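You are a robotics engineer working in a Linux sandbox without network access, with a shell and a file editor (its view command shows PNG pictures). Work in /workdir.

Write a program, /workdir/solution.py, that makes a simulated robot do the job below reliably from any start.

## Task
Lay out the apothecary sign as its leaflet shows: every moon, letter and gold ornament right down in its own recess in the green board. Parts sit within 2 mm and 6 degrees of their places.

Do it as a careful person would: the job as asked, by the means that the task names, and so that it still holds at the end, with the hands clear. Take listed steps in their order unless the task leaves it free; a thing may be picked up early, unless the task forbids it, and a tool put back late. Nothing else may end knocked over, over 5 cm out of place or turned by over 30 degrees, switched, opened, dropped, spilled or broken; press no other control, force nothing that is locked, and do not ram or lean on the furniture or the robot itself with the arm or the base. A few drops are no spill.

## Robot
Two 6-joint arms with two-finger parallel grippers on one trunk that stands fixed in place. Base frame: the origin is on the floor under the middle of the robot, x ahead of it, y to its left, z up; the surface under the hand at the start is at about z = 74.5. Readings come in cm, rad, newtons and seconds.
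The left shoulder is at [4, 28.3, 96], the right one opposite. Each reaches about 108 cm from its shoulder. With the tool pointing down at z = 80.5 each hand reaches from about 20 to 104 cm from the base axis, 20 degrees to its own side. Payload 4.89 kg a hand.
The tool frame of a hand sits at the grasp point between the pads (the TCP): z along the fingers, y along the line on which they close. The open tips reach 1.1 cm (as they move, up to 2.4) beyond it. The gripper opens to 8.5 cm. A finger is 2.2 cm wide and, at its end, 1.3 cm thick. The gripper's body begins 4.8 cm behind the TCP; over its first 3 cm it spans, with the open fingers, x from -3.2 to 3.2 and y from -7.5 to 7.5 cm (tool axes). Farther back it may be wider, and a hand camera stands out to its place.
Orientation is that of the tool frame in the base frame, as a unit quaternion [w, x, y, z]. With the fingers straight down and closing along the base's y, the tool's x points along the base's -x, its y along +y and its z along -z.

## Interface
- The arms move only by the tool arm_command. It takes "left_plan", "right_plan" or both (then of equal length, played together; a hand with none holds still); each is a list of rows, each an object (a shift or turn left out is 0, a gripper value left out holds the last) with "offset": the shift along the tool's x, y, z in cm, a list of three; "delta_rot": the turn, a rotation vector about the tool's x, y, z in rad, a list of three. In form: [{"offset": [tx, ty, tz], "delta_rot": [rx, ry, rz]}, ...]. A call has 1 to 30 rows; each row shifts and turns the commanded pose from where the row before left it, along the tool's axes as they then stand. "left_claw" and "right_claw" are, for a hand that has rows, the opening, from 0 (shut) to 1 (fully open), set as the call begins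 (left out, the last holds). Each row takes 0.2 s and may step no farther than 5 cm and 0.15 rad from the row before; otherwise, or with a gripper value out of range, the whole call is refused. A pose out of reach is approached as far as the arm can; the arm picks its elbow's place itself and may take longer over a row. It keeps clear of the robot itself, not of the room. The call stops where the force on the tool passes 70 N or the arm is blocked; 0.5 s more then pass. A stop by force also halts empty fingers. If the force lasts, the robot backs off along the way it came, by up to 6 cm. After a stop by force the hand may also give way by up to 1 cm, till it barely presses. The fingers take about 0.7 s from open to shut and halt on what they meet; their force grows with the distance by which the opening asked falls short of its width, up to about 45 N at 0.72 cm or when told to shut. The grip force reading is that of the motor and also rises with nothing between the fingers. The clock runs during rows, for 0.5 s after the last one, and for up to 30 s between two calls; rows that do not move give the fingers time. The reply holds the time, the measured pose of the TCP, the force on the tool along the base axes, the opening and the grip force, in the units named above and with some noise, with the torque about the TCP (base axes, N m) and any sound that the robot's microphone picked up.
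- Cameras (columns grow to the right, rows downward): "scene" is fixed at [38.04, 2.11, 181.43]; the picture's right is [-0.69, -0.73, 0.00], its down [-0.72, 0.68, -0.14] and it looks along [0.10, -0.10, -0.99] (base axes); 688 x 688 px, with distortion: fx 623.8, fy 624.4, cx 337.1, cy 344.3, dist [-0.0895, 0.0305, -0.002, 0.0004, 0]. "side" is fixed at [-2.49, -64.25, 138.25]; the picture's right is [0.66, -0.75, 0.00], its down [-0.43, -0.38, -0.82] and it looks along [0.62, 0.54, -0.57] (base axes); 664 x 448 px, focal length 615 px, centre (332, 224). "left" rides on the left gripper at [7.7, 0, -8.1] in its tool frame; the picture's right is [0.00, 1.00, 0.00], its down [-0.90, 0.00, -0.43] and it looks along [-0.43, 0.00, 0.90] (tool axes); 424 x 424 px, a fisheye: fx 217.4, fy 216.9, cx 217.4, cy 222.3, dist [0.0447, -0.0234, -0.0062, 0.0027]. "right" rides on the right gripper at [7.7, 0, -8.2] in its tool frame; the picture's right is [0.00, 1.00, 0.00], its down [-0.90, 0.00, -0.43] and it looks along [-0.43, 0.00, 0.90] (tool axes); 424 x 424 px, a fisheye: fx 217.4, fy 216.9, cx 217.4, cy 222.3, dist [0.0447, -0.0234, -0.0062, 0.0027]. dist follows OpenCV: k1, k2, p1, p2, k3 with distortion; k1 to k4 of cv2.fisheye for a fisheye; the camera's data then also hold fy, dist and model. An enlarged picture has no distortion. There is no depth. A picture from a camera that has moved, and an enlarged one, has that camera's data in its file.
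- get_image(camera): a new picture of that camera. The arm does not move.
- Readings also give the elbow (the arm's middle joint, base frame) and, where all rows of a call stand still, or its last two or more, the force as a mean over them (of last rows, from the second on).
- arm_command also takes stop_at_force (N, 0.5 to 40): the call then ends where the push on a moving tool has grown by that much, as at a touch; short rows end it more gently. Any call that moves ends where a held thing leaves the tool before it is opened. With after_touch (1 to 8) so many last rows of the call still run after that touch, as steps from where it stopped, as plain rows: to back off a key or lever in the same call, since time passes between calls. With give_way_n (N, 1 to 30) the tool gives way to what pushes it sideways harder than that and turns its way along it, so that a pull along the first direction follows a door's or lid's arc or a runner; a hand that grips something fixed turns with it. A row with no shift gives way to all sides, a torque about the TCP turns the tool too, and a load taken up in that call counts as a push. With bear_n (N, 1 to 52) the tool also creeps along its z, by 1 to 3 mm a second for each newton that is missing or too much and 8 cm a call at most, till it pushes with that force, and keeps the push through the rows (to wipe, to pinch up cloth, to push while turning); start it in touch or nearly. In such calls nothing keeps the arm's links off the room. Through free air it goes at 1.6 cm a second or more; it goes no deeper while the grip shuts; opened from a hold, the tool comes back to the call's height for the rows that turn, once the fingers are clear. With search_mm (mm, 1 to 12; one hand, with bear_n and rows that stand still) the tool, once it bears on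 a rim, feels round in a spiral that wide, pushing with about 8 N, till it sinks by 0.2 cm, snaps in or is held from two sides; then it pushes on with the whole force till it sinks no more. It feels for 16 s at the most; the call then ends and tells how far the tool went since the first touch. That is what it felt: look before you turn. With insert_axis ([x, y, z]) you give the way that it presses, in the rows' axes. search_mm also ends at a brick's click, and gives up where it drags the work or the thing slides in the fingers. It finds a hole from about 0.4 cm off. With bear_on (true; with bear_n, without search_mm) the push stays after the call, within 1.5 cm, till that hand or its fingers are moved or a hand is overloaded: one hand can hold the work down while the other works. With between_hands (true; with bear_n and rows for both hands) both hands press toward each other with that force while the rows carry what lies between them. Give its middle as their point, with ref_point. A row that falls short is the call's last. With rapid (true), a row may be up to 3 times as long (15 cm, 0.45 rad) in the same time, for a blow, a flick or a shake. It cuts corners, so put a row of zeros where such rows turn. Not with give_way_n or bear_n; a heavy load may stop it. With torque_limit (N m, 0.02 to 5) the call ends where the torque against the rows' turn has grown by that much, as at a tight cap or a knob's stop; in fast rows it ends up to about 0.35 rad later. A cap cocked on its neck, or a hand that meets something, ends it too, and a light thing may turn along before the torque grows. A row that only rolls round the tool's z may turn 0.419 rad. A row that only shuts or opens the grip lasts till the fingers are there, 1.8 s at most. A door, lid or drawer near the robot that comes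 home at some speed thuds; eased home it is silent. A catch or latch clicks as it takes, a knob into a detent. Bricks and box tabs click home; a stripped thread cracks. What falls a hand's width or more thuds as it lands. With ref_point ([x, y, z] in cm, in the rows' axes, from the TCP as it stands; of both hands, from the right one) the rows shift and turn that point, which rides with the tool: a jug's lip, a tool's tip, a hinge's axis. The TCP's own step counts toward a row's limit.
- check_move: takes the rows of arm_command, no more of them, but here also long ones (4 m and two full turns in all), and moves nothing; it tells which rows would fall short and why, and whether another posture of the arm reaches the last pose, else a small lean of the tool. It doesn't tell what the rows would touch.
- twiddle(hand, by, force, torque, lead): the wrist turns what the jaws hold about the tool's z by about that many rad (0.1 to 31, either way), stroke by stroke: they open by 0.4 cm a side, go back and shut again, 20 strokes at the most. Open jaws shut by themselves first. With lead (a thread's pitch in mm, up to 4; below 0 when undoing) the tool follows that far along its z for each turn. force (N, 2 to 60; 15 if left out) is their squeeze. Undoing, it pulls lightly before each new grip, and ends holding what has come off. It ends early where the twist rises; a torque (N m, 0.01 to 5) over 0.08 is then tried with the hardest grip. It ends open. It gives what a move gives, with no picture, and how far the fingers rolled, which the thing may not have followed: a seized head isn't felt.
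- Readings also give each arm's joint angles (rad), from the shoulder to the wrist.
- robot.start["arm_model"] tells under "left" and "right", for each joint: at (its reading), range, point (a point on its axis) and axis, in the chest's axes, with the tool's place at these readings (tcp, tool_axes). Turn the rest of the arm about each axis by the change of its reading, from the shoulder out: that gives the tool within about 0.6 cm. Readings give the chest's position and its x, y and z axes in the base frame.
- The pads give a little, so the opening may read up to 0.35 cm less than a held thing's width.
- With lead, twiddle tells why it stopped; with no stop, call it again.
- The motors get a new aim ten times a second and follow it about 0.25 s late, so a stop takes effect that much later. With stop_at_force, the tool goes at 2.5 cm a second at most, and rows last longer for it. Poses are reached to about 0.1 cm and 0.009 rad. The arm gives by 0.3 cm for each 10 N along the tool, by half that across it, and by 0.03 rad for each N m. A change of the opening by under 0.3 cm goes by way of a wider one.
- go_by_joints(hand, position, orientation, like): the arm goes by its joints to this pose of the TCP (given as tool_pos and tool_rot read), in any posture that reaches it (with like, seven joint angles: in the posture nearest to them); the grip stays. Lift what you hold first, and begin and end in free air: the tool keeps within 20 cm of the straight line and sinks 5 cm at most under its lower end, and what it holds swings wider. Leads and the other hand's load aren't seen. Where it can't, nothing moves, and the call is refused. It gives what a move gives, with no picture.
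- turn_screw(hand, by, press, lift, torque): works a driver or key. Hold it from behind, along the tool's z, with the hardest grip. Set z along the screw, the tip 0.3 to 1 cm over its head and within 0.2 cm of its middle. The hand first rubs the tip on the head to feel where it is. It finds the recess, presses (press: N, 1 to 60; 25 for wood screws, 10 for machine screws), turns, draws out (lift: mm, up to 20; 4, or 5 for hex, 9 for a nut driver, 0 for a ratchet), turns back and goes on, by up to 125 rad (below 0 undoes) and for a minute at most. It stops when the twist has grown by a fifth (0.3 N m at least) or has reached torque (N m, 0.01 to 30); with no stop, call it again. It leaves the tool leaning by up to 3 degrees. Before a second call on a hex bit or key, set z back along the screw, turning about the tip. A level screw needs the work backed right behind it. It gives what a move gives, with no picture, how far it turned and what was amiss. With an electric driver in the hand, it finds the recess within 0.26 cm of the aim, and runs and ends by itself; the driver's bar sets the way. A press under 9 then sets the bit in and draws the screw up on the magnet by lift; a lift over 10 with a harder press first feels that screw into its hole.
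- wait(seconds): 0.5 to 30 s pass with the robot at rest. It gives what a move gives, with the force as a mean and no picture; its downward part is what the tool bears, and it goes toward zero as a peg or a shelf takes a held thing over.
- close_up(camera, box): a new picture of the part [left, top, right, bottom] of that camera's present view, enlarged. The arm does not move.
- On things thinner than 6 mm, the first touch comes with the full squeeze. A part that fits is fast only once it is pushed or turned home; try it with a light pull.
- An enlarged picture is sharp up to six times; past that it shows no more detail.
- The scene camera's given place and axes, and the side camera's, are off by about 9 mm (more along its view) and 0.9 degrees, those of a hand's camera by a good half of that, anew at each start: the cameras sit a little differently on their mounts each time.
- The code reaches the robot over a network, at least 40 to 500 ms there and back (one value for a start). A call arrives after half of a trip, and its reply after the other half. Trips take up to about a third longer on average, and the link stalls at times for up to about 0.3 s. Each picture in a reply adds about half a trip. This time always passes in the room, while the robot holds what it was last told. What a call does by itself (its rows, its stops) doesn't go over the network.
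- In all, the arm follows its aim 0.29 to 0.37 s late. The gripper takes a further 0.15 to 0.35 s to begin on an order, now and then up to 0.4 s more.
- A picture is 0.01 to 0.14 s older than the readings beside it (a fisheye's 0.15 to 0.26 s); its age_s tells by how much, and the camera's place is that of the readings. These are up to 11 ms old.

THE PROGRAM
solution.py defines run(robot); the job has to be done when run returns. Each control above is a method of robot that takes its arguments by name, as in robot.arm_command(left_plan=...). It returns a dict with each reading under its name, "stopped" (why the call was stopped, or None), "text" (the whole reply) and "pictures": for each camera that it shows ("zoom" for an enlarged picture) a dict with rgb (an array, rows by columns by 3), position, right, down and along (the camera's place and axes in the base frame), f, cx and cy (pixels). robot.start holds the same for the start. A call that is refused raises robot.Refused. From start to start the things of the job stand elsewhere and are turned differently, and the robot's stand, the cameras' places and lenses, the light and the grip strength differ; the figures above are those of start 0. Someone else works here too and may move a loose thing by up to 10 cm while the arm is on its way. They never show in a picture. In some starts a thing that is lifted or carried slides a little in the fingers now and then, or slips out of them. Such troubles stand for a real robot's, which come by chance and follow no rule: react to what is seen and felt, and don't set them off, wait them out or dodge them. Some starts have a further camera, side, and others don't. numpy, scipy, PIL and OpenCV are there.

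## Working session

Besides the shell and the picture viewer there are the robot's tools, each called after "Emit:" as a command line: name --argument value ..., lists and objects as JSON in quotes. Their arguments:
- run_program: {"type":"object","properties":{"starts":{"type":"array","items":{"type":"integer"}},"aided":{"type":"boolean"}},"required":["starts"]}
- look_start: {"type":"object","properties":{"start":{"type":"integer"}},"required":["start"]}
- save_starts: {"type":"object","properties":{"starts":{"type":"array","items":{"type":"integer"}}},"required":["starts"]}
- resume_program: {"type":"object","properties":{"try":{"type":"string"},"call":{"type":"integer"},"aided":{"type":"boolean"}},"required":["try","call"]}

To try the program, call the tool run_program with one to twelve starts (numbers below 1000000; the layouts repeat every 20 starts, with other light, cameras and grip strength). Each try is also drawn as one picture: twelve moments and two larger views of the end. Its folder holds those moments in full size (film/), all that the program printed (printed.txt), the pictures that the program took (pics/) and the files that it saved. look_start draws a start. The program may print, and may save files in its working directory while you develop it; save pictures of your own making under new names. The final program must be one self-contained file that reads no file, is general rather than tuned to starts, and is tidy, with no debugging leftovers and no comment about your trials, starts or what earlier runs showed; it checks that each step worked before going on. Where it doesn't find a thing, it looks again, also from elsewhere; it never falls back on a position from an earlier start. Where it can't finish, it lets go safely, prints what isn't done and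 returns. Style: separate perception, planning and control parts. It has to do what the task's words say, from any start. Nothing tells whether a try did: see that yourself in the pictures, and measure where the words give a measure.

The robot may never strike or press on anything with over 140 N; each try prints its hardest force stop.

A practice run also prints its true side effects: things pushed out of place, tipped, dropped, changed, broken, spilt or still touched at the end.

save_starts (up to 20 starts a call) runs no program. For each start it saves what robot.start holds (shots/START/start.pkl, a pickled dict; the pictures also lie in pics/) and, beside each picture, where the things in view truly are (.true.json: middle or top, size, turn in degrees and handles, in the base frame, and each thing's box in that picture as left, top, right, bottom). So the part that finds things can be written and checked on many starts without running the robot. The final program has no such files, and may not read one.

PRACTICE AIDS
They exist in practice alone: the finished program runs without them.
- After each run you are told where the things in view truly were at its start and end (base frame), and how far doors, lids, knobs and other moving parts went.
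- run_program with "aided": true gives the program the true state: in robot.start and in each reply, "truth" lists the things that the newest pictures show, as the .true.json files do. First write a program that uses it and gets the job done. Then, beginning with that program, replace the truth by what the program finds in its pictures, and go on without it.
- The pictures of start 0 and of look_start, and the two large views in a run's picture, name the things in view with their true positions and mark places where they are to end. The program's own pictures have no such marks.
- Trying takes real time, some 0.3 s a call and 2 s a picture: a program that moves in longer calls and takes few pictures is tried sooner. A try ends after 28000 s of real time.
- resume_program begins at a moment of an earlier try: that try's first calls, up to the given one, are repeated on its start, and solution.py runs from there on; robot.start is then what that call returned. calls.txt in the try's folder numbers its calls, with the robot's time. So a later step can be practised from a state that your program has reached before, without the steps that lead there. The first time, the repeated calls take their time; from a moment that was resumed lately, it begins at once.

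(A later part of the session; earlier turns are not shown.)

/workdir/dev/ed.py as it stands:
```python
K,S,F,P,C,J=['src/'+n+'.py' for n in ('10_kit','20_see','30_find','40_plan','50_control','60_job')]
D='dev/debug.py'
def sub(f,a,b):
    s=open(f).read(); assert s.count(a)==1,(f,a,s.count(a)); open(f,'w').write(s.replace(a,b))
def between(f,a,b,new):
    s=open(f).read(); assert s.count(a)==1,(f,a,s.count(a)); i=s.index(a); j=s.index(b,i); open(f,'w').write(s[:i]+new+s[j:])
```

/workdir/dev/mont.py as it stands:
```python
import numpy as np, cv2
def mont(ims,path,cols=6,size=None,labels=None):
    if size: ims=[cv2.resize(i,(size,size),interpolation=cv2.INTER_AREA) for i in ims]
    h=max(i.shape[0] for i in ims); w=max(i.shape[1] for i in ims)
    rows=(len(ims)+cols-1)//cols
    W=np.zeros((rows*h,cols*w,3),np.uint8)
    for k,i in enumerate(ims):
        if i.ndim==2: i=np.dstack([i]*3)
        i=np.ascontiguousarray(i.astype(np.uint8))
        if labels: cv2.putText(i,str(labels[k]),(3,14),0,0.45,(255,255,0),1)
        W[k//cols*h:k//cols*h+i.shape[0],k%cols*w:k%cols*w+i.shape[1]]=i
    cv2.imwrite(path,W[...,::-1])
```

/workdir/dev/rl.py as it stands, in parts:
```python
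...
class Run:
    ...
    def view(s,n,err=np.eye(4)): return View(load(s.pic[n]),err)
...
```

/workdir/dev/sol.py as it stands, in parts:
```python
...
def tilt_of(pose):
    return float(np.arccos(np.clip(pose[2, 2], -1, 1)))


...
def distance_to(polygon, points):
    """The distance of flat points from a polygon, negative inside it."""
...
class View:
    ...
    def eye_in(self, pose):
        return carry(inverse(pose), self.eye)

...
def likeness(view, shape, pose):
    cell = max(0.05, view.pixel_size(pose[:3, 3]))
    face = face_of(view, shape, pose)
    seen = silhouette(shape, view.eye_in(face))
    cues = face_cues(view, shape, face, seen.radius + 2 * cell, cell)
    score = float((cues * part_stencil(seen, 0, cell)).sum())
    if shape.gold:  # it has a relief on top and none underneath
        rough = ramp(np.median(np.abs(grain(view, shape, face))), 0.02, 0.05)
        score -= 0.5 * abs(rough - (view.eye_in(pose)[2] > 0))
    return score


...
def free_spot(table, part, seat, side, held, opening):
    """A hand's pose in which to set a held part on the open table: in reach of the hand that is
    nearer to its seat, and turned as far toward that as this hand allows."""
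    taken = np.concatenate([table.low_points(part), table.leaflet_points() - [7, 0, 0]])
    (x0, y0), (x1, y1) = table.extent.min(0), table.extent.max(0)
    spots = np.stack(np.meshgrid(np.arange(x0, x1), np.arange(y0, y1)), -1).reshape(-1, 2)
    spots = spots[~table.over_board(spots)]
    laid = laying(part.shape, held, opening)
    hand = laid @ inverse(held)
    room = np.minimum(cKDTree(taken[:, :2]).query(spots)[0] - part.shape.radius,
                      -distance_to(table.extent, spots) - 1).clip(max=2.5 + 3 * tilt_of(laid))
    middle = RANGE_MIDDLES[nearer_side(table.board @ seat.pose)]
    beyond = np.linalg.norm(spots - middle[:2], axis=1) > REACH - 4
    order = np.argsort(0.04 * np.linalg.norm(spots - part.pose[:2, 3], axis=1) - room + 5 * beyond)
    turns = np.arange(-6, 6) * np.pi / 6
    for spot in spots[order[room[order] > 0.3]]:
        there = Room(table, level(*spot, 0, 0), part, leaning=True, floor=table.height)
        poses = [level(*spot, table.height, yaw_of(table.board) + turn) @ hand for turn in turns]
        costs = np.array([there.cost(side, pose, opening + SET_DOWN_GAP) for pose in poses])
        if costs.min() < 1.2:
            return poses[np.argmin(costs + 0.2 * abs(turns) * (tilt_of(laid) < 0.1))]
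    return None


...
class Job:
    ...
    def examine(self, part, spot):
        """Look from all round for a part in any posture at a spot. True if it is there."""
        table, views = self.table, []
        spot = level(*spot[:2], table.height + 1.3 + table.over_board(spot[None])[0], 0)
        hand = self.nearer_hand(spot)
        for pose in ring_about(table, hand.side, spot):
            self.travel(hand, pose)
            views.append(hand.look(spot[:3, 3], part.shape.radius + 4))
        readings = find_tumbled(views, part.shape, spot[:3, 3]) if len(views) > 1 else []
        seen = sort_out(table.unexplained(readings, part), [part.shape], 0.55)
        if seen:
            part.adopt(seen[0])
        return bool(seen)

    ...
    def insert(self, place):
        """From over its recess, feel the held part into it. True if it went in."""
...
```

```bash
cd /workdir && cat dev/debug.py dev/tumble.py dev/drop.py dev/mk.sh dev/mktumble.sh dev/odd.py dev/show.py; ls; ls runs 2>/dev/null
```

```text
# ---------------- development logging ----------------
import time as _time, traceback as _tb
np.set_printoptions(suppress=True, precision=2, linewidth=200)
_LIMIT=620
def _p(T): return 'None' if T is None else '(%.2f %.2f %.2f y%.1f t%.1f)'%(*T[:3,3],np.degrees(yaw_of(T)),np.degrees(tilt_of(T)))
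def _v(a,k=1): return '['+' '.join('%.1f'%(x*k) for x in a)+']'
_n=[0]
def _log(*a): print('[%d]'%_n[0],*a)
def _wrap(owner,name,after,before=None):
    f=owner[name] if isinstance(owner,dict) else getattr(owner,name)
    def g(*a,**k):
        if before: before(*a,**k)
        r=f(*a,**k)
        try: after(r,*a,**k)
        except Exception as e: print('logfail',name,repr(e))
        return r
    if isinstance(owner,dict): owner[name]=g
    else: setattr(owner,name,g)
_G=globals(); _S={}
_wrap(_G,'calibrate',lambda r,*a:_log('calib',r[0][:3,3].round(3),(turn_of(r[0])*57.3).round(2),_p(r[1]),round(r[2],3)))
_wrap(Job,'calibrate_cameras',lambda r,j:[_log('CAM',k,c.error.round(6).tolist(),m.round(6).tolist()) for k,c,m in [(s,h.camera,h.mount) for s,h in j.hands.items()]+[('scene',j.scene,np.eye(4))]])
_wrap(Hand,'learn_mount',lambda r,h,*a:_log('mount',h.mount[:3,3],h.bias))
_wrap(_G,'find_leaflet',lambda r,*a:_log('leaflet',_p(r)))
_wrap(_G,'find_board',lambda r,*a:_log('find_board',_p(r),'q%.2f'%_S['fit'][0].quality))
_wrap(_G,'free_spot',lambda r,*a:_log('  free_spot',_p(r)))
def _plan(j,p,s,r): _log('PLAN',p.shape.name,_p(p.pose),'%s g%s w%.2f o%.2f m%.2f s%.2f %s'%(r.side,_p(r.grasp.pose),r.grasp.width,r.opening,r.grasp.merit,r.score,'ASIDE' if r.place is None else ''))
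_wrap(Job,'drag',lambda r,j,h,p:_log('DRAG',p.shape.name,_p(_S['dr']),'->',_p(p.pose)),lambda j,h,p:_S.update(dr=p.pose))
_wrap(Job,'touch',lambda r,j,h,p:_log('  touch %.1f'%(r*10),_v(h.force)))
_wrap(Hand,'wipe',lambda r,h,*a:_log('  wipe',_p(h.pose),_v(h.force)))
_wrap(_G,'minimize',lambda r,*a,**k:_S.update(part=Part(None,None,-r.fun)))
_wrap(Job,'survey',lambda r,j:_log('SURVEY',len(j.table.loose),[(p.shape.name[-6:],round(p.likeness,2)) for p in j.table.loose if p.likeness<0.8]))
_wrap(Job,'check_hold',lambda r,j:_log('  hold' if r else '  SLID hold',_p(j.hold.pose),'l%.2f'%_S['part'].likeness,'d',_v(j.hold.pose[:2,3]-_S['h'][:2,3],10),'%.1f'%np.degrees(wrap(yaw_of(j.hold.pose)-yaw_of(_S['h']))),'w',j.hold.hand.opening,j.hold.hand.reading('gripper_force')),lambda j:_S.update(h=j.hold.pose.copy()))
_wrap(Job,'pick',lambda r,j,p,s,pl:r or _log('  PICK FAILED w',j.hands[pl.side].opening),_plan)
_wrap(Job,'convey',lambda r,j,*a:r or _log('  LOST'))
_wrap(Job,'locate',lambda r,j,h,p,v:(r and apart(p.pose,_S['lp'])<.6) or _log('  LOCATE',r,h.side,p.shape.name,_p(_S['lp']),'->',_p(p.pose)),lambda j,h,p,v:_S.update(lp=p.pose))
_wrap(_G,'find_tumbled',lambda r,v,s,spot:_log('  tumbled',s.name,len(v),spot,*['%s %.2f'%(_p(x.pose),x.likeness) for x in sorted(r,key=lambda x:-x.likeness)[:3]]))
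_wrap(Job,'examine',lambda r,j,p,s:_log('  EXAMINE',r,j.nearer_hand(rigid(s)).side,p.shape.name,s,_p(p.pose)),lambda *a:_S.update(tri=[]))
_wrap(_G,'find_changes',lambda r,*a:_log('  changes',*[_v(x[:2]) for x in r]))
_wrap(Job,'measure',lambda r,j,h,p:_log('  measure' if r else '  MEASURE FAILED',h.side,p.shape.name,_p(p.pose),'d',_v((p.pose-_S['m'])[:3,3],10),'l',*['%.2f'%l for l in sorted(_S['tri'])[-2:]]),lambda j,h,p:_S.update(m=p.pose.copy(),tri=[]))
_wrap(_G,'triangulate',lambda r,*a,**k:_S['tri'].append(r.likeness))
_wrap(Job,'put_down',lambda r,j,*a:_log('  PUT DOWN'))
_wrap(Job,'insert',lambda r,*a:r or _log('  INSERT FAILED'))
_wrap(Job,'accept',lambda r,j,h,s,p:(r or j.table.on_board(p)) and _log('  seated' if r else '  NOT SEATED'))
_wrap(Job,'review',lambda r,j:_log('review',_p(j.table.board),[s.shape.name for s in j.table.empty],' '.join('%.2f/%.1f'%x for x in _S['rev'][-17:])),lambda j:_S.update(rev=[]))
_wrap(_G,'inspect',lambda r,v,s,g,*a,**k:(_S.update(part=r),_S.setdefault('rev',[]).append((r.likeness,10*apart(r.pose,g)))))
_wrap(_G,'align',lambda r,*a:_S.update(fit=(r,a[1])))
_wrap(Job,'sight_recess',lambda r,j,s:_log('  board' if r else '  BOARD GONE',_p(_S['fit'][0].pose),'q%.2f n%d'%(_S['fit'][0].quality,len(_S['fit'][0].points)),'d',_v((_S['fit'][0].pose@s.pose-_S['fit'][1]@s.pose)[:2,3],10)))
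_wrap(Hand,'advance',lambda r,h,g,force,pace:(force>6 or (not r and force==4)) and _log('  lower' if r else '  TOUCH',force,_v((h.pose-h.aim)[:2,3],10),'short %.1f'%((h.pose-g)[2,3]*10),_v(h.force)))
_wrap(Hand,'command',lambda r,h,*a,**k:r or 'as much as was asked' in h.reply['stopped'] or _S.update(stop=h.reply['stopped']) or _log('  STOP',h.reply['stopped'][:62],'w',h.opening,_p(h.pose)))
_wrap(Hand,'move',lambda r,h,*s,**k:r or 'left the tool' in _S.pop('stop','') or _log('  MOVE MISSED',_p(s[-1]),_p(h.pose)))
_wrap(Hand,'grip',lambda r,h,o:max(abs(h.pose[2,3]-_S['gz']),abs(h.pose[2,3]-h.aim[2,3])/2)>0.07 and _log('  GRIP z-aim %.1f -> %.1f'%((_S['gz']-h.aim[2,3])*10,(h.pose[2,3]-h.aim[2,3])*10),'w',h.opening,_v(h.force)),lambda h,o:_S.update(gz=h.pose[2,3]))
class _Over(Exception): pass
class _Counted:
    def __init__(s,r): s._r=r
    def __getattr__(s,k):
        v=getattr(s._r,k)
        if k in('arm_command','close_up','get_image','wait','check_move'):
            def g(**a):
                _n[0]+=1
                if _n[0]>_LIMIT: raise _Over()
                r=v(**a); _S['truth']=r.get('truth') or _S.get('truth'); return r
            return g
        return v
_run=run
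def run(robot):
    t=_time.process_time()
    try: _run(_Counted(robot))
    except _Over: print('OVER')
    except Exception: print(_tb.format_exc()[-1200:])
    print('cpu',round(_time.process_time()-t)); print('\n'.join(['.'*99]*22))

# ---- tumbles parts on purpose, then lets the program right them
_LIMIT=1200
_rng=np.random.default_rng(SEED)
def _tru(k):
    k=k.lower().replace('left ','')
    return [(x['centre'],x['yaw'],x['tilt']) for x in _S.get('truth') or [] if x['name'].endswith(k) or k in x['name'] and 'letter' not in k and k!='crescent']
_wrap(Job,'locate',lambda r,j,h,p,v:_log('  TRUTH',_tru(p.shape.name),'found',r and _p(p.pose@rigid((0,0,.65)))))
def _tumble(j,seat,roll,height):
    t=j.table; part=j.part_for(seat); h=j.nearer_hand(part.pose)
    if not j.locate(h,part,vantage(t,h.side,part.pose,LOOK_HEIGHT)): return
    room=Room(t,part.pose,part,True)
    gs=[g for g in grasps_of(part.shape,((0.86,0,-0.6,0),))]
    g=max(gs,key=lambda g:g.merit-room.cost(h.side,part.pose@g.pose,g.width+.8)+_rng.uniform(0,.3))
    if not j.pick(part,seat,Plan(h.side,g,g.width+.9,None,0)): return
    held=j.hold.pose
    # pretend that the part is upside down, so that it is turned as far as the hand can
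    goal=free_spot(t,part,seat,h.side,held@rigid((0,0,1.3),(np.pi,0,0)),g.width)
    if j.convey(raised(goal,5)):
        goal=goal@rigid(turn=(0,roll,0)); h.move(raised(goal,height+4)); h.move(raised(goal,height),pace=1); j.let_go(.8)
    _log('TUMBLED',part.shape.name)
def _do(j):
    j.sight_board(); j.calibrate_cameras(); j.survey(); t=j.table
    for i,roll,height in CASES:
        seat=SEATS[i]; _tumble(j,seat,roll,height); tried=[]
        for k in range(5):
            part=j.part_for(seat)
            if part is None: _log('GONE'); break
            if j.locate(j.nearer_hand(part.pose),part,vantage(t,nearer_side(part.pose),part.pose,LOOK_HEIGHT)):
                if t.lies_flat(part): _log('RIGHTED',part.shape.name,k); break
                _loc=Job.locate; Job.locate=lambda *a:True
                j.attempt(seat,part,tried); Job.locate=_loc
Job.do=_do

# ---- deliberate drops, to practise recovery
_LIMIT=1500
_rng=np.random.default_rng(SEED); _dropped=set(); _deliver=Job.deliver
def _dropper(j,place):
    h=j.hold; t=j.table
    if h.seat in _dropped: return _deliver(j,place)
    _dropped.add(h.seat)
    for _ in range(99):
        kind=_rng.choice(['seated','loose','edge','recess'],p=[.4,.25,.2,.15])
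        c={'seated':[(t.board@s.pose)[:2,3] for s in t.filled],'loose':[p.pose[:2,3] for p in t.loose if p is not h.part],
           'edge':list(carry(t.board,trace_loops([BOARD_OUTLINE],2)[0])[:,:2]),'recess':[(t.board@s.pose)[:2,3] for s in t.empty]}[kind]
        if not c: continue
        xy=c[_rng.integers(len(c))]+_rng.normal(0,1.3,2)
        goal=h.hand_for(level(*xy,0,_rng.uniform(0,6.3)),t.height+CARRY_HEIGHT)
        if reaches(h.hand.side,goal) and clearance(goal,8,t.leaflet_points(),4)>3 and distance_to(t.extent,xy)<-2.5: break
    if j.convey(goal):
        _log('DROP',kind,h.part.shape.name,xy.round(1))
        j.let_go(0.5); h.part.pose=rigid((*_rng.normal(0,2,2),0))@h.part.pose; _S['drop']=xy
    return False
Job.deliver=_dropper
def _truth(r,j,h,p,*a):
    if _S.get('truth') and 'drop' in _S:
        xy=_S.pop('drop'); k=p.shape.name.lower().replace('left ','').replace('right ','')
        c=[x for x in _S['truth'] if k in x['name'] and np.linalg.norm(np.array(x['centre'][:2])-xy)<7]
        _log('  TRUTH',[(x['centre'],x['yaw'],x['tilt']) for x in c],'found',r and _p(p.pose@rigid((0,0,.65))))
_wrap(Job,'locate',_truth)
#!/bin/bash
cd /workdir; dev/build.sh; cat dev/sol.py dev/debug.py > solution.py; python3 -c "import ast;ast.parse(open('solution.py').read())"; python3 -m pyflakes dev/sol.py 2>/dev/null
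#!/bin/bash
cd /workdir; dev/mk.sh; sed "s/SEED/$1/; s/CASES/$2/" dev/tumble.py >> solution.py
# prints only the unusual lines of run logs
import sys,re,glob
for d in sorted(sum([glob.glob('runs/'+a) for a in sys.argv[1:]],[])):
    print('==',d); last=''
    for l in open(d+'/printed.txt'):
        l=l.rstrip()
        if l.startswith('...') or 'CAM' in l or 'mount' in l or 'leaflet (' in l: continue
        f=lambda p:[float(x) for x in re.search(p,l).groups()]
        odd=True
        if 'find_board' in l: odd=f(r'q(\S+)')[0]<0.62
        elif 'calib [' in l: odd=float(l.split()[-1])>0.04
        elif 'SURVEY 17 []' in l or l.endswith('  seated'): odd=False
        elif 'PLAN' in l:
            odd='ASIDE' in l or 'None' in l; last=l
        elif '  board (' in l:
            q,a,b=f(r'q(\S+) n\d+ d \[(\S+) (\S+)\]'); odd=q<0.63 or max(abs(a),abs(b))>1.6
        elif '  hold (' in l:
            q,a,b,y=f(r' l(\S+) d \[(\S+) (\S+)\] (\S+)'); odd=q<0.25 or max(abs(a),abs(b))>1.2 or (abs(y)>2 and 'full' not in last)
        elif '  lower' in l:
            odd=max(map(abs,f(r'\[(\S+) (\S+) (\S+)\]$')))>1.9
        elif '  measure' in l:
            t,a,b,c=f(r' t(\S+)\) d \[(\S+) (\S+) (\S+)\]'); lk=float(l.split()[-1]); g='gold' in l
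            odd=max(abs(a),abs(b))>1.6 or abs(c)>0.9 or lk<(0.62 if g else .78) or (t>3.2 and not g)
        elif 'review' in l:
            v=[tuple(map(float,x.split('/'))) for x in l.split('] ')[-1].split()]
            l=l[:l.rindex('] ')+1]+' min l %.2f max d %.1f'%(min(x[0] for x in v),max(x[1] for x in v)) if v else l
        if odd:
            if last and last!=l and l.split('] ')[-1].startswith(' '): print(last[:150])
            if 'PLAN' in l or l.split('] ')[-1].startswith(' '): last=''
            print(l[:190])
from rl import *
# show.py size cols run:call,call ...
size,cols=int(sys.argv[1]),int(sys.argv[2]); ims=[];lab=[]
for a in sys.argv[3:]:
    n,c=a.split(':'); r=Run(n)
    for k in c.split(','):
        k=max(x for x in r.pic if x<=int(k)); ims.append(cv2.imread(r.pic[k])[...,::-1]); lab.append(k)
from mont import mont
mont(ims,'/tmp/m.png',cols,size,lab)
dev
pics
runs
shots
solution.py
src
start0
003_start5
004_start5
005_start5
006_start0
006_start1
006_start2
006_start3
006_start4
006_start5
006_start6
006_start7
006_start8
006_start9
007_start5
008_start5
009_start5
010_start5
011_start5
012_start16
012_start5
013_start16
014_start14
014_start7
014_start9
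015_start5
016_start5
017_start0
```

```bash
cd /workdir && python3 - <<'E'
import sys; sys.path.insert(0,'dev')
from ed import *
sub(J,"[part.shape], 0.55)","[part.shape], 0.45)")
sub(F,"""        score -= 0.5 * abs(rough - (view.eye_in(pose)[2] > 0))
""","""        score -= 0.5 * abs(float(rough) - bool(view.eye_in(pose)[2] > 0))
""")
sub(P,"""    room = np.minimum(cKDTree(taken[:, :2]).query(spots)[0] - part.shape.radius,
                      -distance_to(table.extent, spots) - 1).clip(max=2.5 + 3 * tilt_of(laid))
""","""    roll = 3 * tilt_of(laid)  # how far it may go as it falls flat
    room = np.minimum(cKDTree(taken[:, :2]).query(spots)[0] - part.shape.radius,
                      -distance_to(table.extent, spots) - 1 - roll).clip(max=2.5 + roll)
""")
E
dev/mktumble.sh 1 '[(5,0,.4),(15,.15,2),(14,.15,2),(12,.15,1)]'
```

```text
(no output)
```

Emit:
run_program --starts '[0]' --aided true

```text
start 0: the program ran to its end; ended at 1233 s after 436 calls; force stops 0; side effects: none; picture: runs/018_start0/film.png
truly, at the start (base frame, cm): recessed sign board middle [61.2, -7.5, 75.2], turned -90.0 degrees; full moon middle [46.1, 30.1, 75.1], turned 55.0 degrees; gibbous moon middle [44.1, -37.6, 75.1], turned 88.0 degrees; half moon middle [56.3, -47.7, 75.1], turned -46.0 degrees; thick crescent moon middle [47.0, 14.4, 75.1], turned -65.0 degrees; crescent moon middle [58.6, -32.5, 75.1], turned 25.0 degrees; thin crescent moon middle [54.1, 19.8, 75.1], turned -30.0 degrees; sign letter a middle [70.6, 20.7, 75.1], turned 7.0 degrees; sign letter f middle [60.2, 14.0, 75.1], turned -81.0 degrees; sign letter a middle [54.0, -40.8, 75.1], turned 32.0 degrees; sign letter e middle [55.8, 29.9, 75.1], turned -9.0 degrees; sign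 letter r middle [46.3, 22.9, 75.1], turned -178.0 degrees; sign letter i middle [63.0, -41.2, 75.1], turned 57.0 degrees; sign letter e middle [51.9, -29.1, 75.1], turned -154.0 degrees; sign letter s middle [50.0, -35.0, 75.1], turned -64.0 degrees; gold scroll middle [72.9, -36.6, 75.2], turned -162.0 degrees
truly, at the end (base frame, cm): recessed sign board middle [61.2, -7.5, 75.2], turned -90.0 degrees; full moon middle [46.1, 30.1, 75.1], turned 55.0 degrees; gibbous moon middle [44.1, -37.6, 75.1], turned 88.0 degrees; half moon middle [56.3, -47.7, 75.1], turned -46.0 degrees; thick crescent moon middle [67.9, 13.1, 75.1], turned 151.0 degrees; crescent moon middle [58.6, -32.5, 75.1], turned 25.0 degrees; thin crescent moon middle [54.1, 19.8, 75.1], turned -30.0 degrees; sign letter a middle [70.6, 20.7, 75.1], turned 7.0 degrees; sign letter f middle [57.0, 16.0, 76.1], turned 172.0 degrees; sign letter a middle [54.0, -40.8, 75.1], turned 32.0 degrees; sign letter e middle [55.8, 29.9, 75.1], turned -9.0 degrees; sign letter r middle [46.3, 22.9, 75.1], turned -178.0 degrees; sign letter i middle [63.0, -41.2, 75.1], turned 57.0 degrees; sign letter e middle [51.9, -29.1, 75.1], turned -154.0 degrees; sign letter s middle [50.0, -35.0, 75.1], turned -64.0 degrees; gold scroll middle [48.7, 16.2, 75.2], turned -68.0 degrees
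s.
Not done: the letter E is not in its recess.
Not done: the letter F is not in its recess.
Not done: the letter A is not in its recess.
Not done: the gold crest is not in its recess.
Not done: the left gold scroll is not in its recess.
Not done: the right gold scroll is not in its recess.
cpu 532
...................................................................................................
...................................................................................................
...................................................................................................
...................................................................................................
...................................................................................................
...................................................................................................
...................................................................................................
...................................................................................................
...................................................................................................
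...................................................................................................
...................................................................................................
...................................................................................................
...................................................................................................
...................................................................................................
...................................................................................................
...................................................................................................
...................................................................................................
...................................................................................................
...................................................................................................
...................................................................................................
...................................................................................................
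...................................................................................................
```

```bash
cd /workdir; grep -v '^\.\.\.\|CAM\|Not done' runs/018_start0/printed.txt | cut -c1-230
```

```text
[3] find_board (61.56 -9.10 75.36 y-90.2 t0.0) q0.76
[3] leaflet (81.33 -9.67 74.50 y-89.8 t0.0)
[16] mount [-7.67  0.01  8.2 ] [-0.03 -0.07  0.  ]
[16] find_board (61.64 -7.54 74.48 y-90.1 t0.0) q0.77
[16] calib [-0.24  0.15 -1.26] [-0.13 -0.04  0.09] (61.19 -7.56 75.67 y-90.2 t0.0) 0.018
[31] mount [-7.69  0.    8.14] [-0.03 -0.04  0.  ]
[31] find_board (60.95 -7.57 76.12 y-90.3 t0.0) q0.77
[31] calib [ 0.03 -0.08  0.55] [-0.2  -0.12 -0.17] (61.19 -7.54 75.57 y-90.2 t0.0) 0.014
[34] find_board (61.51 -9.11 75.27 y-90.2 t0.0) q0.78
[35] find_board (61.24 -7.53 75.74 y-90.2 t0.0) q0.76
[35] leaflet (81.33 -8.33 74.52 y-89.8 t0.0)
[43] SURVEY 17 []
[45]   TRUTH [([47.0, 14.4, 75.1], -65.0, 0)] found (46.99 14.38 75.17 y-65.2 t0.0)
[45] PLAN thick crescent (46.99 14.38 74.52 y-65.2 t0.0) left g(-0.13 -0.82 2.87 y88.0 t34.4) w1.72 o2.62 m0.77 s0.00 ASIDE
[49]   free_spot (68.63 14.54 77.01 y59.4 t63.0)
[55] TUMBLED thick crescent
[62]   changes [66.9 13.7]
[74]   tumbled thick crescent 6 [66.9  13.7  75.82] (66.22 13.45 75.44 y-59.7 t90.0) 0.50 (67.31 14.13 75.47 y-59.1 t90.1) 0.47 (67.31 14.13 75.47 y-59.1 t90.1) 0.47
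[74]   EXAMINE True left thick crescent [66.9  13.7  75.92] (66.22 13.45 75.44 y-59.7 t90.0)
[74]   LOCATE True left thick crescent (67.28 11.83 74.52 y-30.2 t0.0) -> (66.22 13.45 75.44 y-59.7 t90.0)
[74]   TRUTH [([66.8, 13.8, 75.5], -57.0, 90)] found (66.78 13.79 75.44 y-59.7 t90.0)
[74] PLAN thick crescent (66.22 13.45 75.44 y-59.7 t90.0) left g(2.21 0.00 2.35 y180.0 t54.4) w4.28 o5.60 m-0.40 s-5.25 ASIDE
[78]   free_spot (66.46 13.89 77.24 y-30.1 t42.1)
[84]   PUT DOWN
[86]   TRUTH [([67.9, 13.1, 75.1], 151.0, 0)] found (67.86 13.08 75.17 y151.2 t0.0)
[86] RIGHTED thick crescent 1
[89]   TRUTH [([72.9, -36.6, 75.2], -162.0, 0)] found (72.83 -36.68 75.17 y-162.0 t0.0)
[89] PLAN left gold scroll (72.83 -36.68 74.52 y-162.0 t0.0) right g(0.81 1.22 2.77 y-146.0 t34.4) w3.43 o4.33 m0.78 s0.00 ASIDE
[93]   free_spot (49.21 16.71 77.52 y130.5 t63.0)
[99]   MOVE MISSED (47.66 18.52 84.52 y130.5 t71.6) (47.96 18.26 80.23 y130.6 t71.4)
[99] TUMBLED left gold scroll
[100]   MOVE MISSED (47.96 18.26 84.52 y130.6 t71.4) (47.95 18.24 80.49 y130.6 t71.4)
[101]   MOVE MISSED (50.82 14.01 84.52 y-17.0 t0.0) (34.17 43.99 95.93 y-4.4 t0.2)
[103]   MOVE MISSED (47.95 18.24 84.52 y130.6 t71.4) (47.96 18.24 80.49 y130.3 t71.3)
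[104]   MOVE MISSED (50.82 14.01 98.52 y-17.0 t0.0) (37.44 38.05 96.38 y-7.0 t0.2)
[107]   MOVE MISSED (47.96 18.24 84.52 y130.3 t71.3) (47.95 18.25 80.55 y130.6 t71.4)
[109]   changes [50.5 9.7] [50.6 18.4]
[110]   MOVE MISSED (47.95 18.25 84.52 y130.6 t71.4) (47.95 18.25 80.55 y130.6 t71.4)
[124]   tumbled left gold scroll 6 [62.17 19.61 75.82] (62.53 20.06 75.81 y-90.4 t174.1) 0.23 (62.53 20.05 75.80 y-90.0 t174.9) 0.21 (62.58 20.16 75.68 y-92.1 t169.4) 0.13
[124]   EXAMINE False left left gold scroll [62.17 19.61 75.92] (50.82 14.01 74.52 y-161.1 t0.0)
[136]   tumbled left gold scroll 6 [50.52  9.67 76.82] (50.65 8.59 74.66 y165.6 t66.8) -0.04 (50.62 8.61 74.67 y168.6 t69.2) -0.06 (50.90 10.86 76.94 y110.3 t69.8) -0.15
[136]   EXAMINE False left left gold scroll [50.52  9.67 75.92] (50.82 14.01 74.52 y-161.1 t0.0)
[148]   tumbled left gold scroll 6 [50.64 18.45 75.82] (51.02 18.76 76.85 y123.2 t104.2) 0.69 (50.81 18.48 76.35 y130.6 t102.9) 0.39 (50.45 18.64 76.86 y148.7 t130.8) 0.04
[148]   EXAMINE True left left gold scroll [50.64 18.45 75.92] (51.02 18.76 76.85 y123.2 t104.2)
[148]   LOCATE True left left gold scroll (50.82 14.01 74.52 y-161.1 t0.0) -> (51.02 18.76 76.85 y123.2 t104.2)
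[148]   TRUTH [([50.4, 18.5, 76.8], 125.0, 108)] found (50.48 18.43 76.69 y123.2 t104.2)
[148] PLAN left gold scroll (51.02 18.76 76.85 y123.2 t104.2) left g(0.26 -2.71 0.60 y-172.8 t90.0) w1.31 o2.92 m0.46 s-4.05 ASIDE
[152]   free_spot (47.49 15.14 78.06 y125.3 t48.7)
[159]   PUT DOWN
[161]   TRUTH [([48.7, 16.2, 75.2], -68.0, 0)] found (48.63 16.14 75.17 y-68.6 t0.0)
[161] RIGHTED left gold scroll 1
[163]   TRUTH [] found (78.43 24.96 75.17 y-53.5 t0.0)
[163] PLAN gold crest (78.43 24.96 74.52 y-53.5 t0.0) left g(-0.93 0.16 2.61 y-4.0 t34.4) w4.80 o5.70 m0.85 s0.00 ASIDE
[167]   free_spot (67.58 -29.57 78.68 y60.9 t63.0)
[174] TUMBLED gold crest
[176]   MOVE MISSED (28.00 55.00 100.00 y0.0 t0.0) (30.52 50.12 98.12 y4.1 t4.8)
[184]   changes [68.7 -27.2]
[196]   tumbled gold crest 6 [ 68.65 -27.17  75.82] (68.29 -27.30 76.10 y-84.9 t178.1) 0.78 (68.28 -27.30 76.10 y-85.1 t177.8) 0.77 (68.28 -27.29 76.09 y-85.1 t177.6) 0.76
[196]   EXAMINE True right gold crest [ 68.65 -27.17  75.92] (68.29 -27.30 76.10 y-84.9 t178.1)
[196]   LOCATE True right gold crest (66.24 -32.21 74.52 y-135.8 t0.0) -> (68.29 -27.30 76.10 y-84.9 t178.1)
[196]   TRUTH [] found (68.30 -27.28 75.45 y-84.9 t178.1)
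[196] PLAN gold crest (68.29 -27.30 76.10 y-84.9 t178.1) right g(-1.08 0.17 -1.41 y-4.0 t145.6) w4.80 o6.15 m-0.44 s-5.20 ASIDE
[200]   free_spot (66.80 -32.52 79.03 y-90.9 t63.0)
[206]   PUT DOWN
[213]   changes [65.3 -26.6]
[225]   tumbled gold crest 6 [ 65.33 -26.6   75.82] (65.60 -27.12 76.08 y22.8 t179.0) 0.81 (65.57 -27.14 76.03 y22.3 t179.3) 0.76 (65.57 -27.14 76.03 y22.3 t179.3) 0.76
[225]   EXAMINE True right gold crest [ 65.33 -26.6   75.92] (65.60 -27.12 76.08 y22.8 t179.0)
[225]   LOCATE True right gold crest (66.94 -30.98 74.52 y120.8 t0.0) -> (65.60 -27.12 76.08 y22.8 t179.0)
[225]   TRUTH [] found (65.59 -27.11 75.43 y22.8 t179.0)
[225] PLAN gold crest (65.60 -27.12 76.08 y22.8 t179.0) right g(-0.78 0.15 -1.41 y-4.0 t145.6) w4.79 o5.52 m-0.57 s-5.83 ASIDE
[229]   free_spot (66.82 -32.55 78.76 y-90.0 t63.0)
[235]   PUT DOWN
[242]   changes [61.6 -26.2]
[254]   tumbled gold crest 6 [ 61.63 -26.23  75.82] (62.11 -26.77 76.70 y51.5 t157.7) 0.80 (62.10 -26.77 76.72 y51.4 t157.9) 0.80 (62.10 -26.79 76.73 y51.5 t157.1) 0.78
[254]   EXAMINE True right gold crest [ 61.63 -26.23  75.92] (62.11 -26.77 76.70 y51.5 t157.7)
[254]   LOCATE True right gold crest (66.87 -30.96 74.52 y118.1 t0.0) -> (62.11 -26.77 76.70 y51.5 t157.7)
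[254]   TRUTH [] found (62.02 -26.54 76.10 y51.5 t157.7)
[254]   NOT SEATED
[254] PLAN gold crest (62.11 -26.77 76.70 y51.5 t157.7) right g(0.80 0.04 -1.41 y176.0 t145.6) w4.80 o5.77 m-0.35 s-5.83 ASIDE
[259]   free_spot (67.01 -32.37 78.50 y-89.7 t63.0)
[265]   PUT DOWN
[272]   changes [69.1 -27.5]
[284]   tumbled gold crest 6 [ 69.08 -27.48  75.82] (69.26 -28.03 76.04 y14.8 t178.3) 0.80 (69.26 -28.04 76.03 y14.6 t179.6) 0.79 (69.14 -27.99 75.89 y14.5 t170.4) 0.56
[284]   EXAMINE True right gold crest [ 69.08 -27.48  75.92] (69.26 -28.03 76.04 y14.8 t178.3)
[284]   LOCATE True right gold crest (66.86 -31.03 74.52 y-60.7 t0.0) -> (69.26 -28.03 76.04 y14.8 t178.3)
[284]   TRUTH [] found (69.25 -28.01 75.39 y14.8 t178.3)
[284] PLAN gold crest (69.26 -28.03 76.04 y14.8 t178.3) right g(-1.08 0.17 -1.41 y-4.0 t145.6) w4.80 o5.92 m-0.46 s-6.35 ASIDE
[288]   free_spot (66.81 -32.61 79.07 y-91.1 t63.0)
[294]   PUT DOWN
[301]   changes [64.6 -26.2]
[313]   tumbled gold crest 6 [ 64.63 -26.17  75.82] (64.67 -26.67 76.48 y-1.8 t165.5) 0.76 (64.56 -26.57 76.23 y-3.0 t176.5) 0.43 (64.55 -26.57 76.25 y-3.1 t176.4) 0.42
[313]   EXAMINE True right gold crest [ 64.63 -26.17  75.92] (64.67 -26.67 76.48 y-1.8 t165.5)
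[313]   LOCATE True right gold crest (66.89 -30.97 74.52 y119.8 t0.0) -> (64.67 -26.67 76.48 y-1.8 t165.5)
[313]   TRUTH [] found (64.56 -26.55 75.85 y-1.8 t165.5)
[313]   NOT SEATED
[313] PLAN gold crest (64.67 -26.67 76.48 y-1.8 t165.5) right g(-0.93 0.16 -1.41 y-4.0 t145.6) w4.80 o6.24 m-0.33 s-6.67 ASIDE
[317]   free_spot (66.14 -32.28 78.92 y-114.6 t63.0)
[323]   PUT DOWN
[326]   TRUTH [([60.2, 14.0, 75.1], -81.0, 0)] found (60.15 13.95 75.17 y-81.0 t0.0)
[326] PLAN letter F (60.15 13.95 74.52 y-81.0 t0.0) left g(-0.19 -1.56 2.85 y90.0 t34.4) w2.13 o3.03 m0.61 s0.00 ASIDE
[330]   free_spot (57.08 13.33 77.18 y-89.4 t63.0)
[336] TUMBLED letter F
[343]   changes [57.2 15.9] [80.3 24.1]
[355]   tumbled letter F 6 [55.58 29.49 75.82] (55.80 29.80 74.53 y-9.4 t0.3) 0.79 (56.53 29.23 76.03 y50.8 t88.6) 0.19 (56.47 29.97 76.22 y-62.4 t84.0) 0.19
[355]   EXAMINE False left letter F [55.58 29.49 75.92] (56.92 16.49 74.52 y179.7 t0.0)
[367]   tumbled letter F 6 [57.18 15.91 75.82] (57.07 16.59 76.11 y171.6 t90.6) 0.41 (57.08 16.51 76.17 y171.5 t90.0) 0.39 (57.08 16.51 76.17 y171.5 t90.0) 0.39
[367]   EXAMINE False left letter F [57.18 15.91 75.92] (56.92 16.49 74.52 y179.7 t0.0)
[377]   tumbled letter F 5 [80.31 24.14 75.82] (79.69 25.53 79.32 y136.6 t102.8) 0.03 (81.10 26.86 73.11 y139.6 t79.3) 0.03 (99.06 22.04 52.69 y171.8 t77.3) 0.01
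[377]   EXAMINE False left letter F [80.31 24.14 75.92] (56.92 16.49 74.52 y179.7 t0.0)
[377]   LOCATE False left letter F (56.92 16.49 74.52 y179.7 t0.0) -> (56.92 16.49 74.52 y179.7 t0.0)
[377]   TRUTH [([57.0, 16.0, 76.1], 172.0, 90)] found False
[379] find_board (61.24 -7.53 75.73 y-90.2 t0.0) q0.76
[379] leaflet (81.33 -8.33 74.52 y-89.8 t0.0)
[387] SURVEY 15 []
[412]   changes [57.1 15.9] [80.3 24.1]
[425]   tumbled letter F 6 [57.15 15.89 75.82] (57.07 16.52 76.18 y171.3 t90.1) 0.42 (57.07 16.53 76.19 y171.4 t90.6) 0.40 (57.07 16.51 76.20 y171.6 t89.9) 0.39
[425]   EXAMINE False left letter F [57.15 15.89 75.92] (61.24 -7.53 75.62 y-90.2 t0.0)
[435]   tumbled letter F 5 [80.32 24.08 75.82] (81.39 27.03 73.16 y112.5 t87.6) 0.04 (79.67 24.92 78.80 y134.5 t100.1) 0.03 (80.42 24.74 73.06 y70.3 t84.5) 0.02
[435]   EXAMINE False left letter F [80.32 24.08 75.92] (61.24 -7.53 75.62 y-90.2 t0.0)
[435] GONE
cpu 532
```

View /workdir/runs/018_start0/film.png

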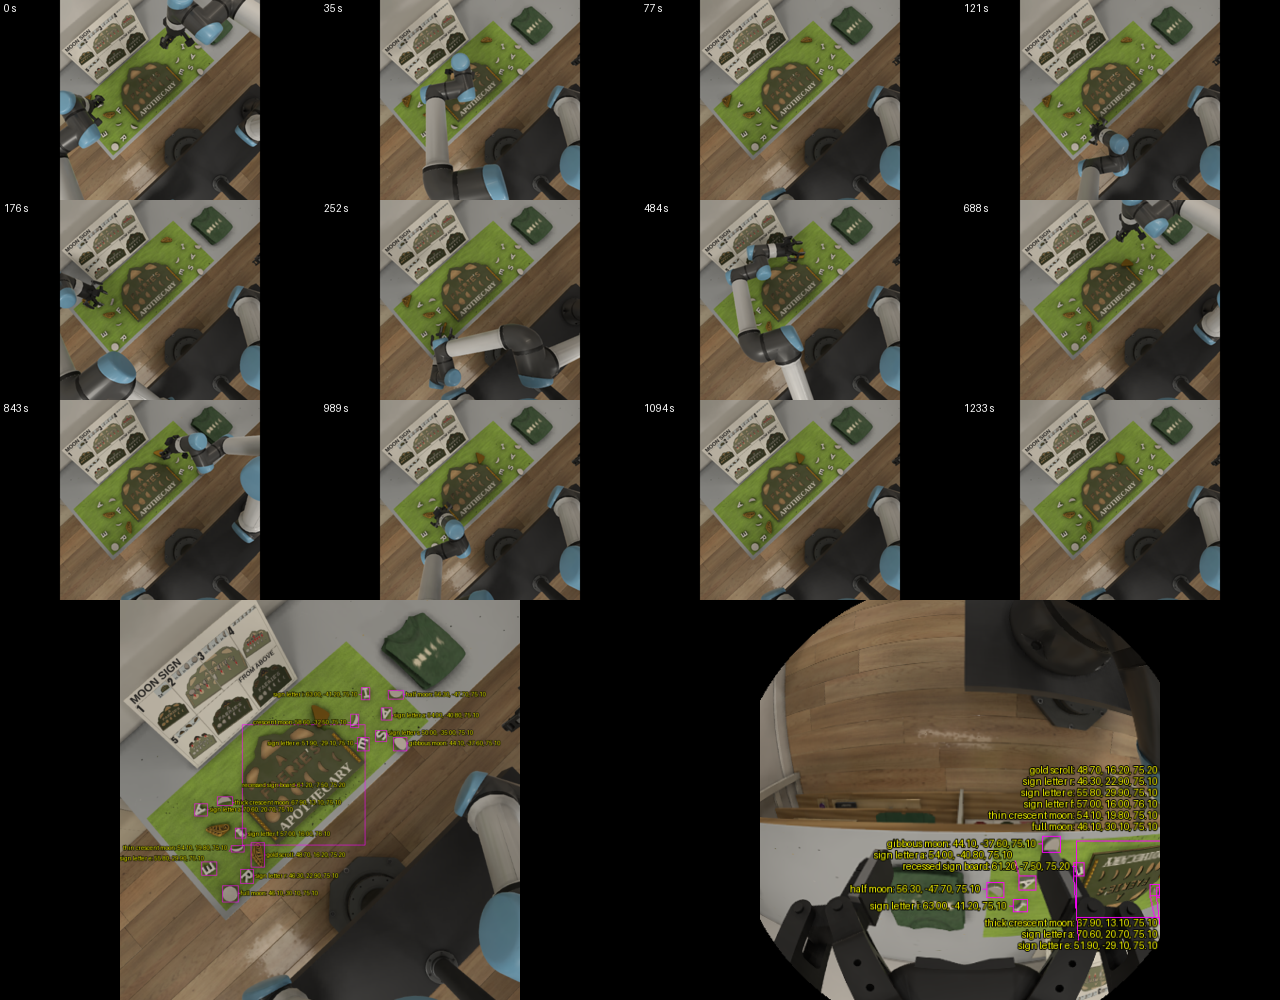

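```bash
cd /workdir && sed -n '97,113p;173,178p' runs/018_start0/calls.txt | cut -c1-420; python3 dev/show.py 300 4 018_start0:357,359,361,363,365,367,186,190
```

```text
97 238.5 s arm_command
98 241.1 s arm_command
99 242.2 s arm_command
100 243.2 s arm_command
101 244.8 s arm_command
102 244.9 s close_up
103 246.6 s arm_command
104 247.8 s arm_command
105 247.9 s close_up
106 252.2 s arm_command
107 253.1 s arm_command
108 253.2 s close_up
109 253.7 s get_image
110 254.8 s arm_command
111 258.6 s arm_command
112 258.7 s close_up
113 260.5 s arm_command
173 481.6 s arm_command
174 484.2 s arm_command
175 490.6 s arm_command
176 492.2 s arm_command
177 495.8 s arm_command
178 495.9 s close_up
```

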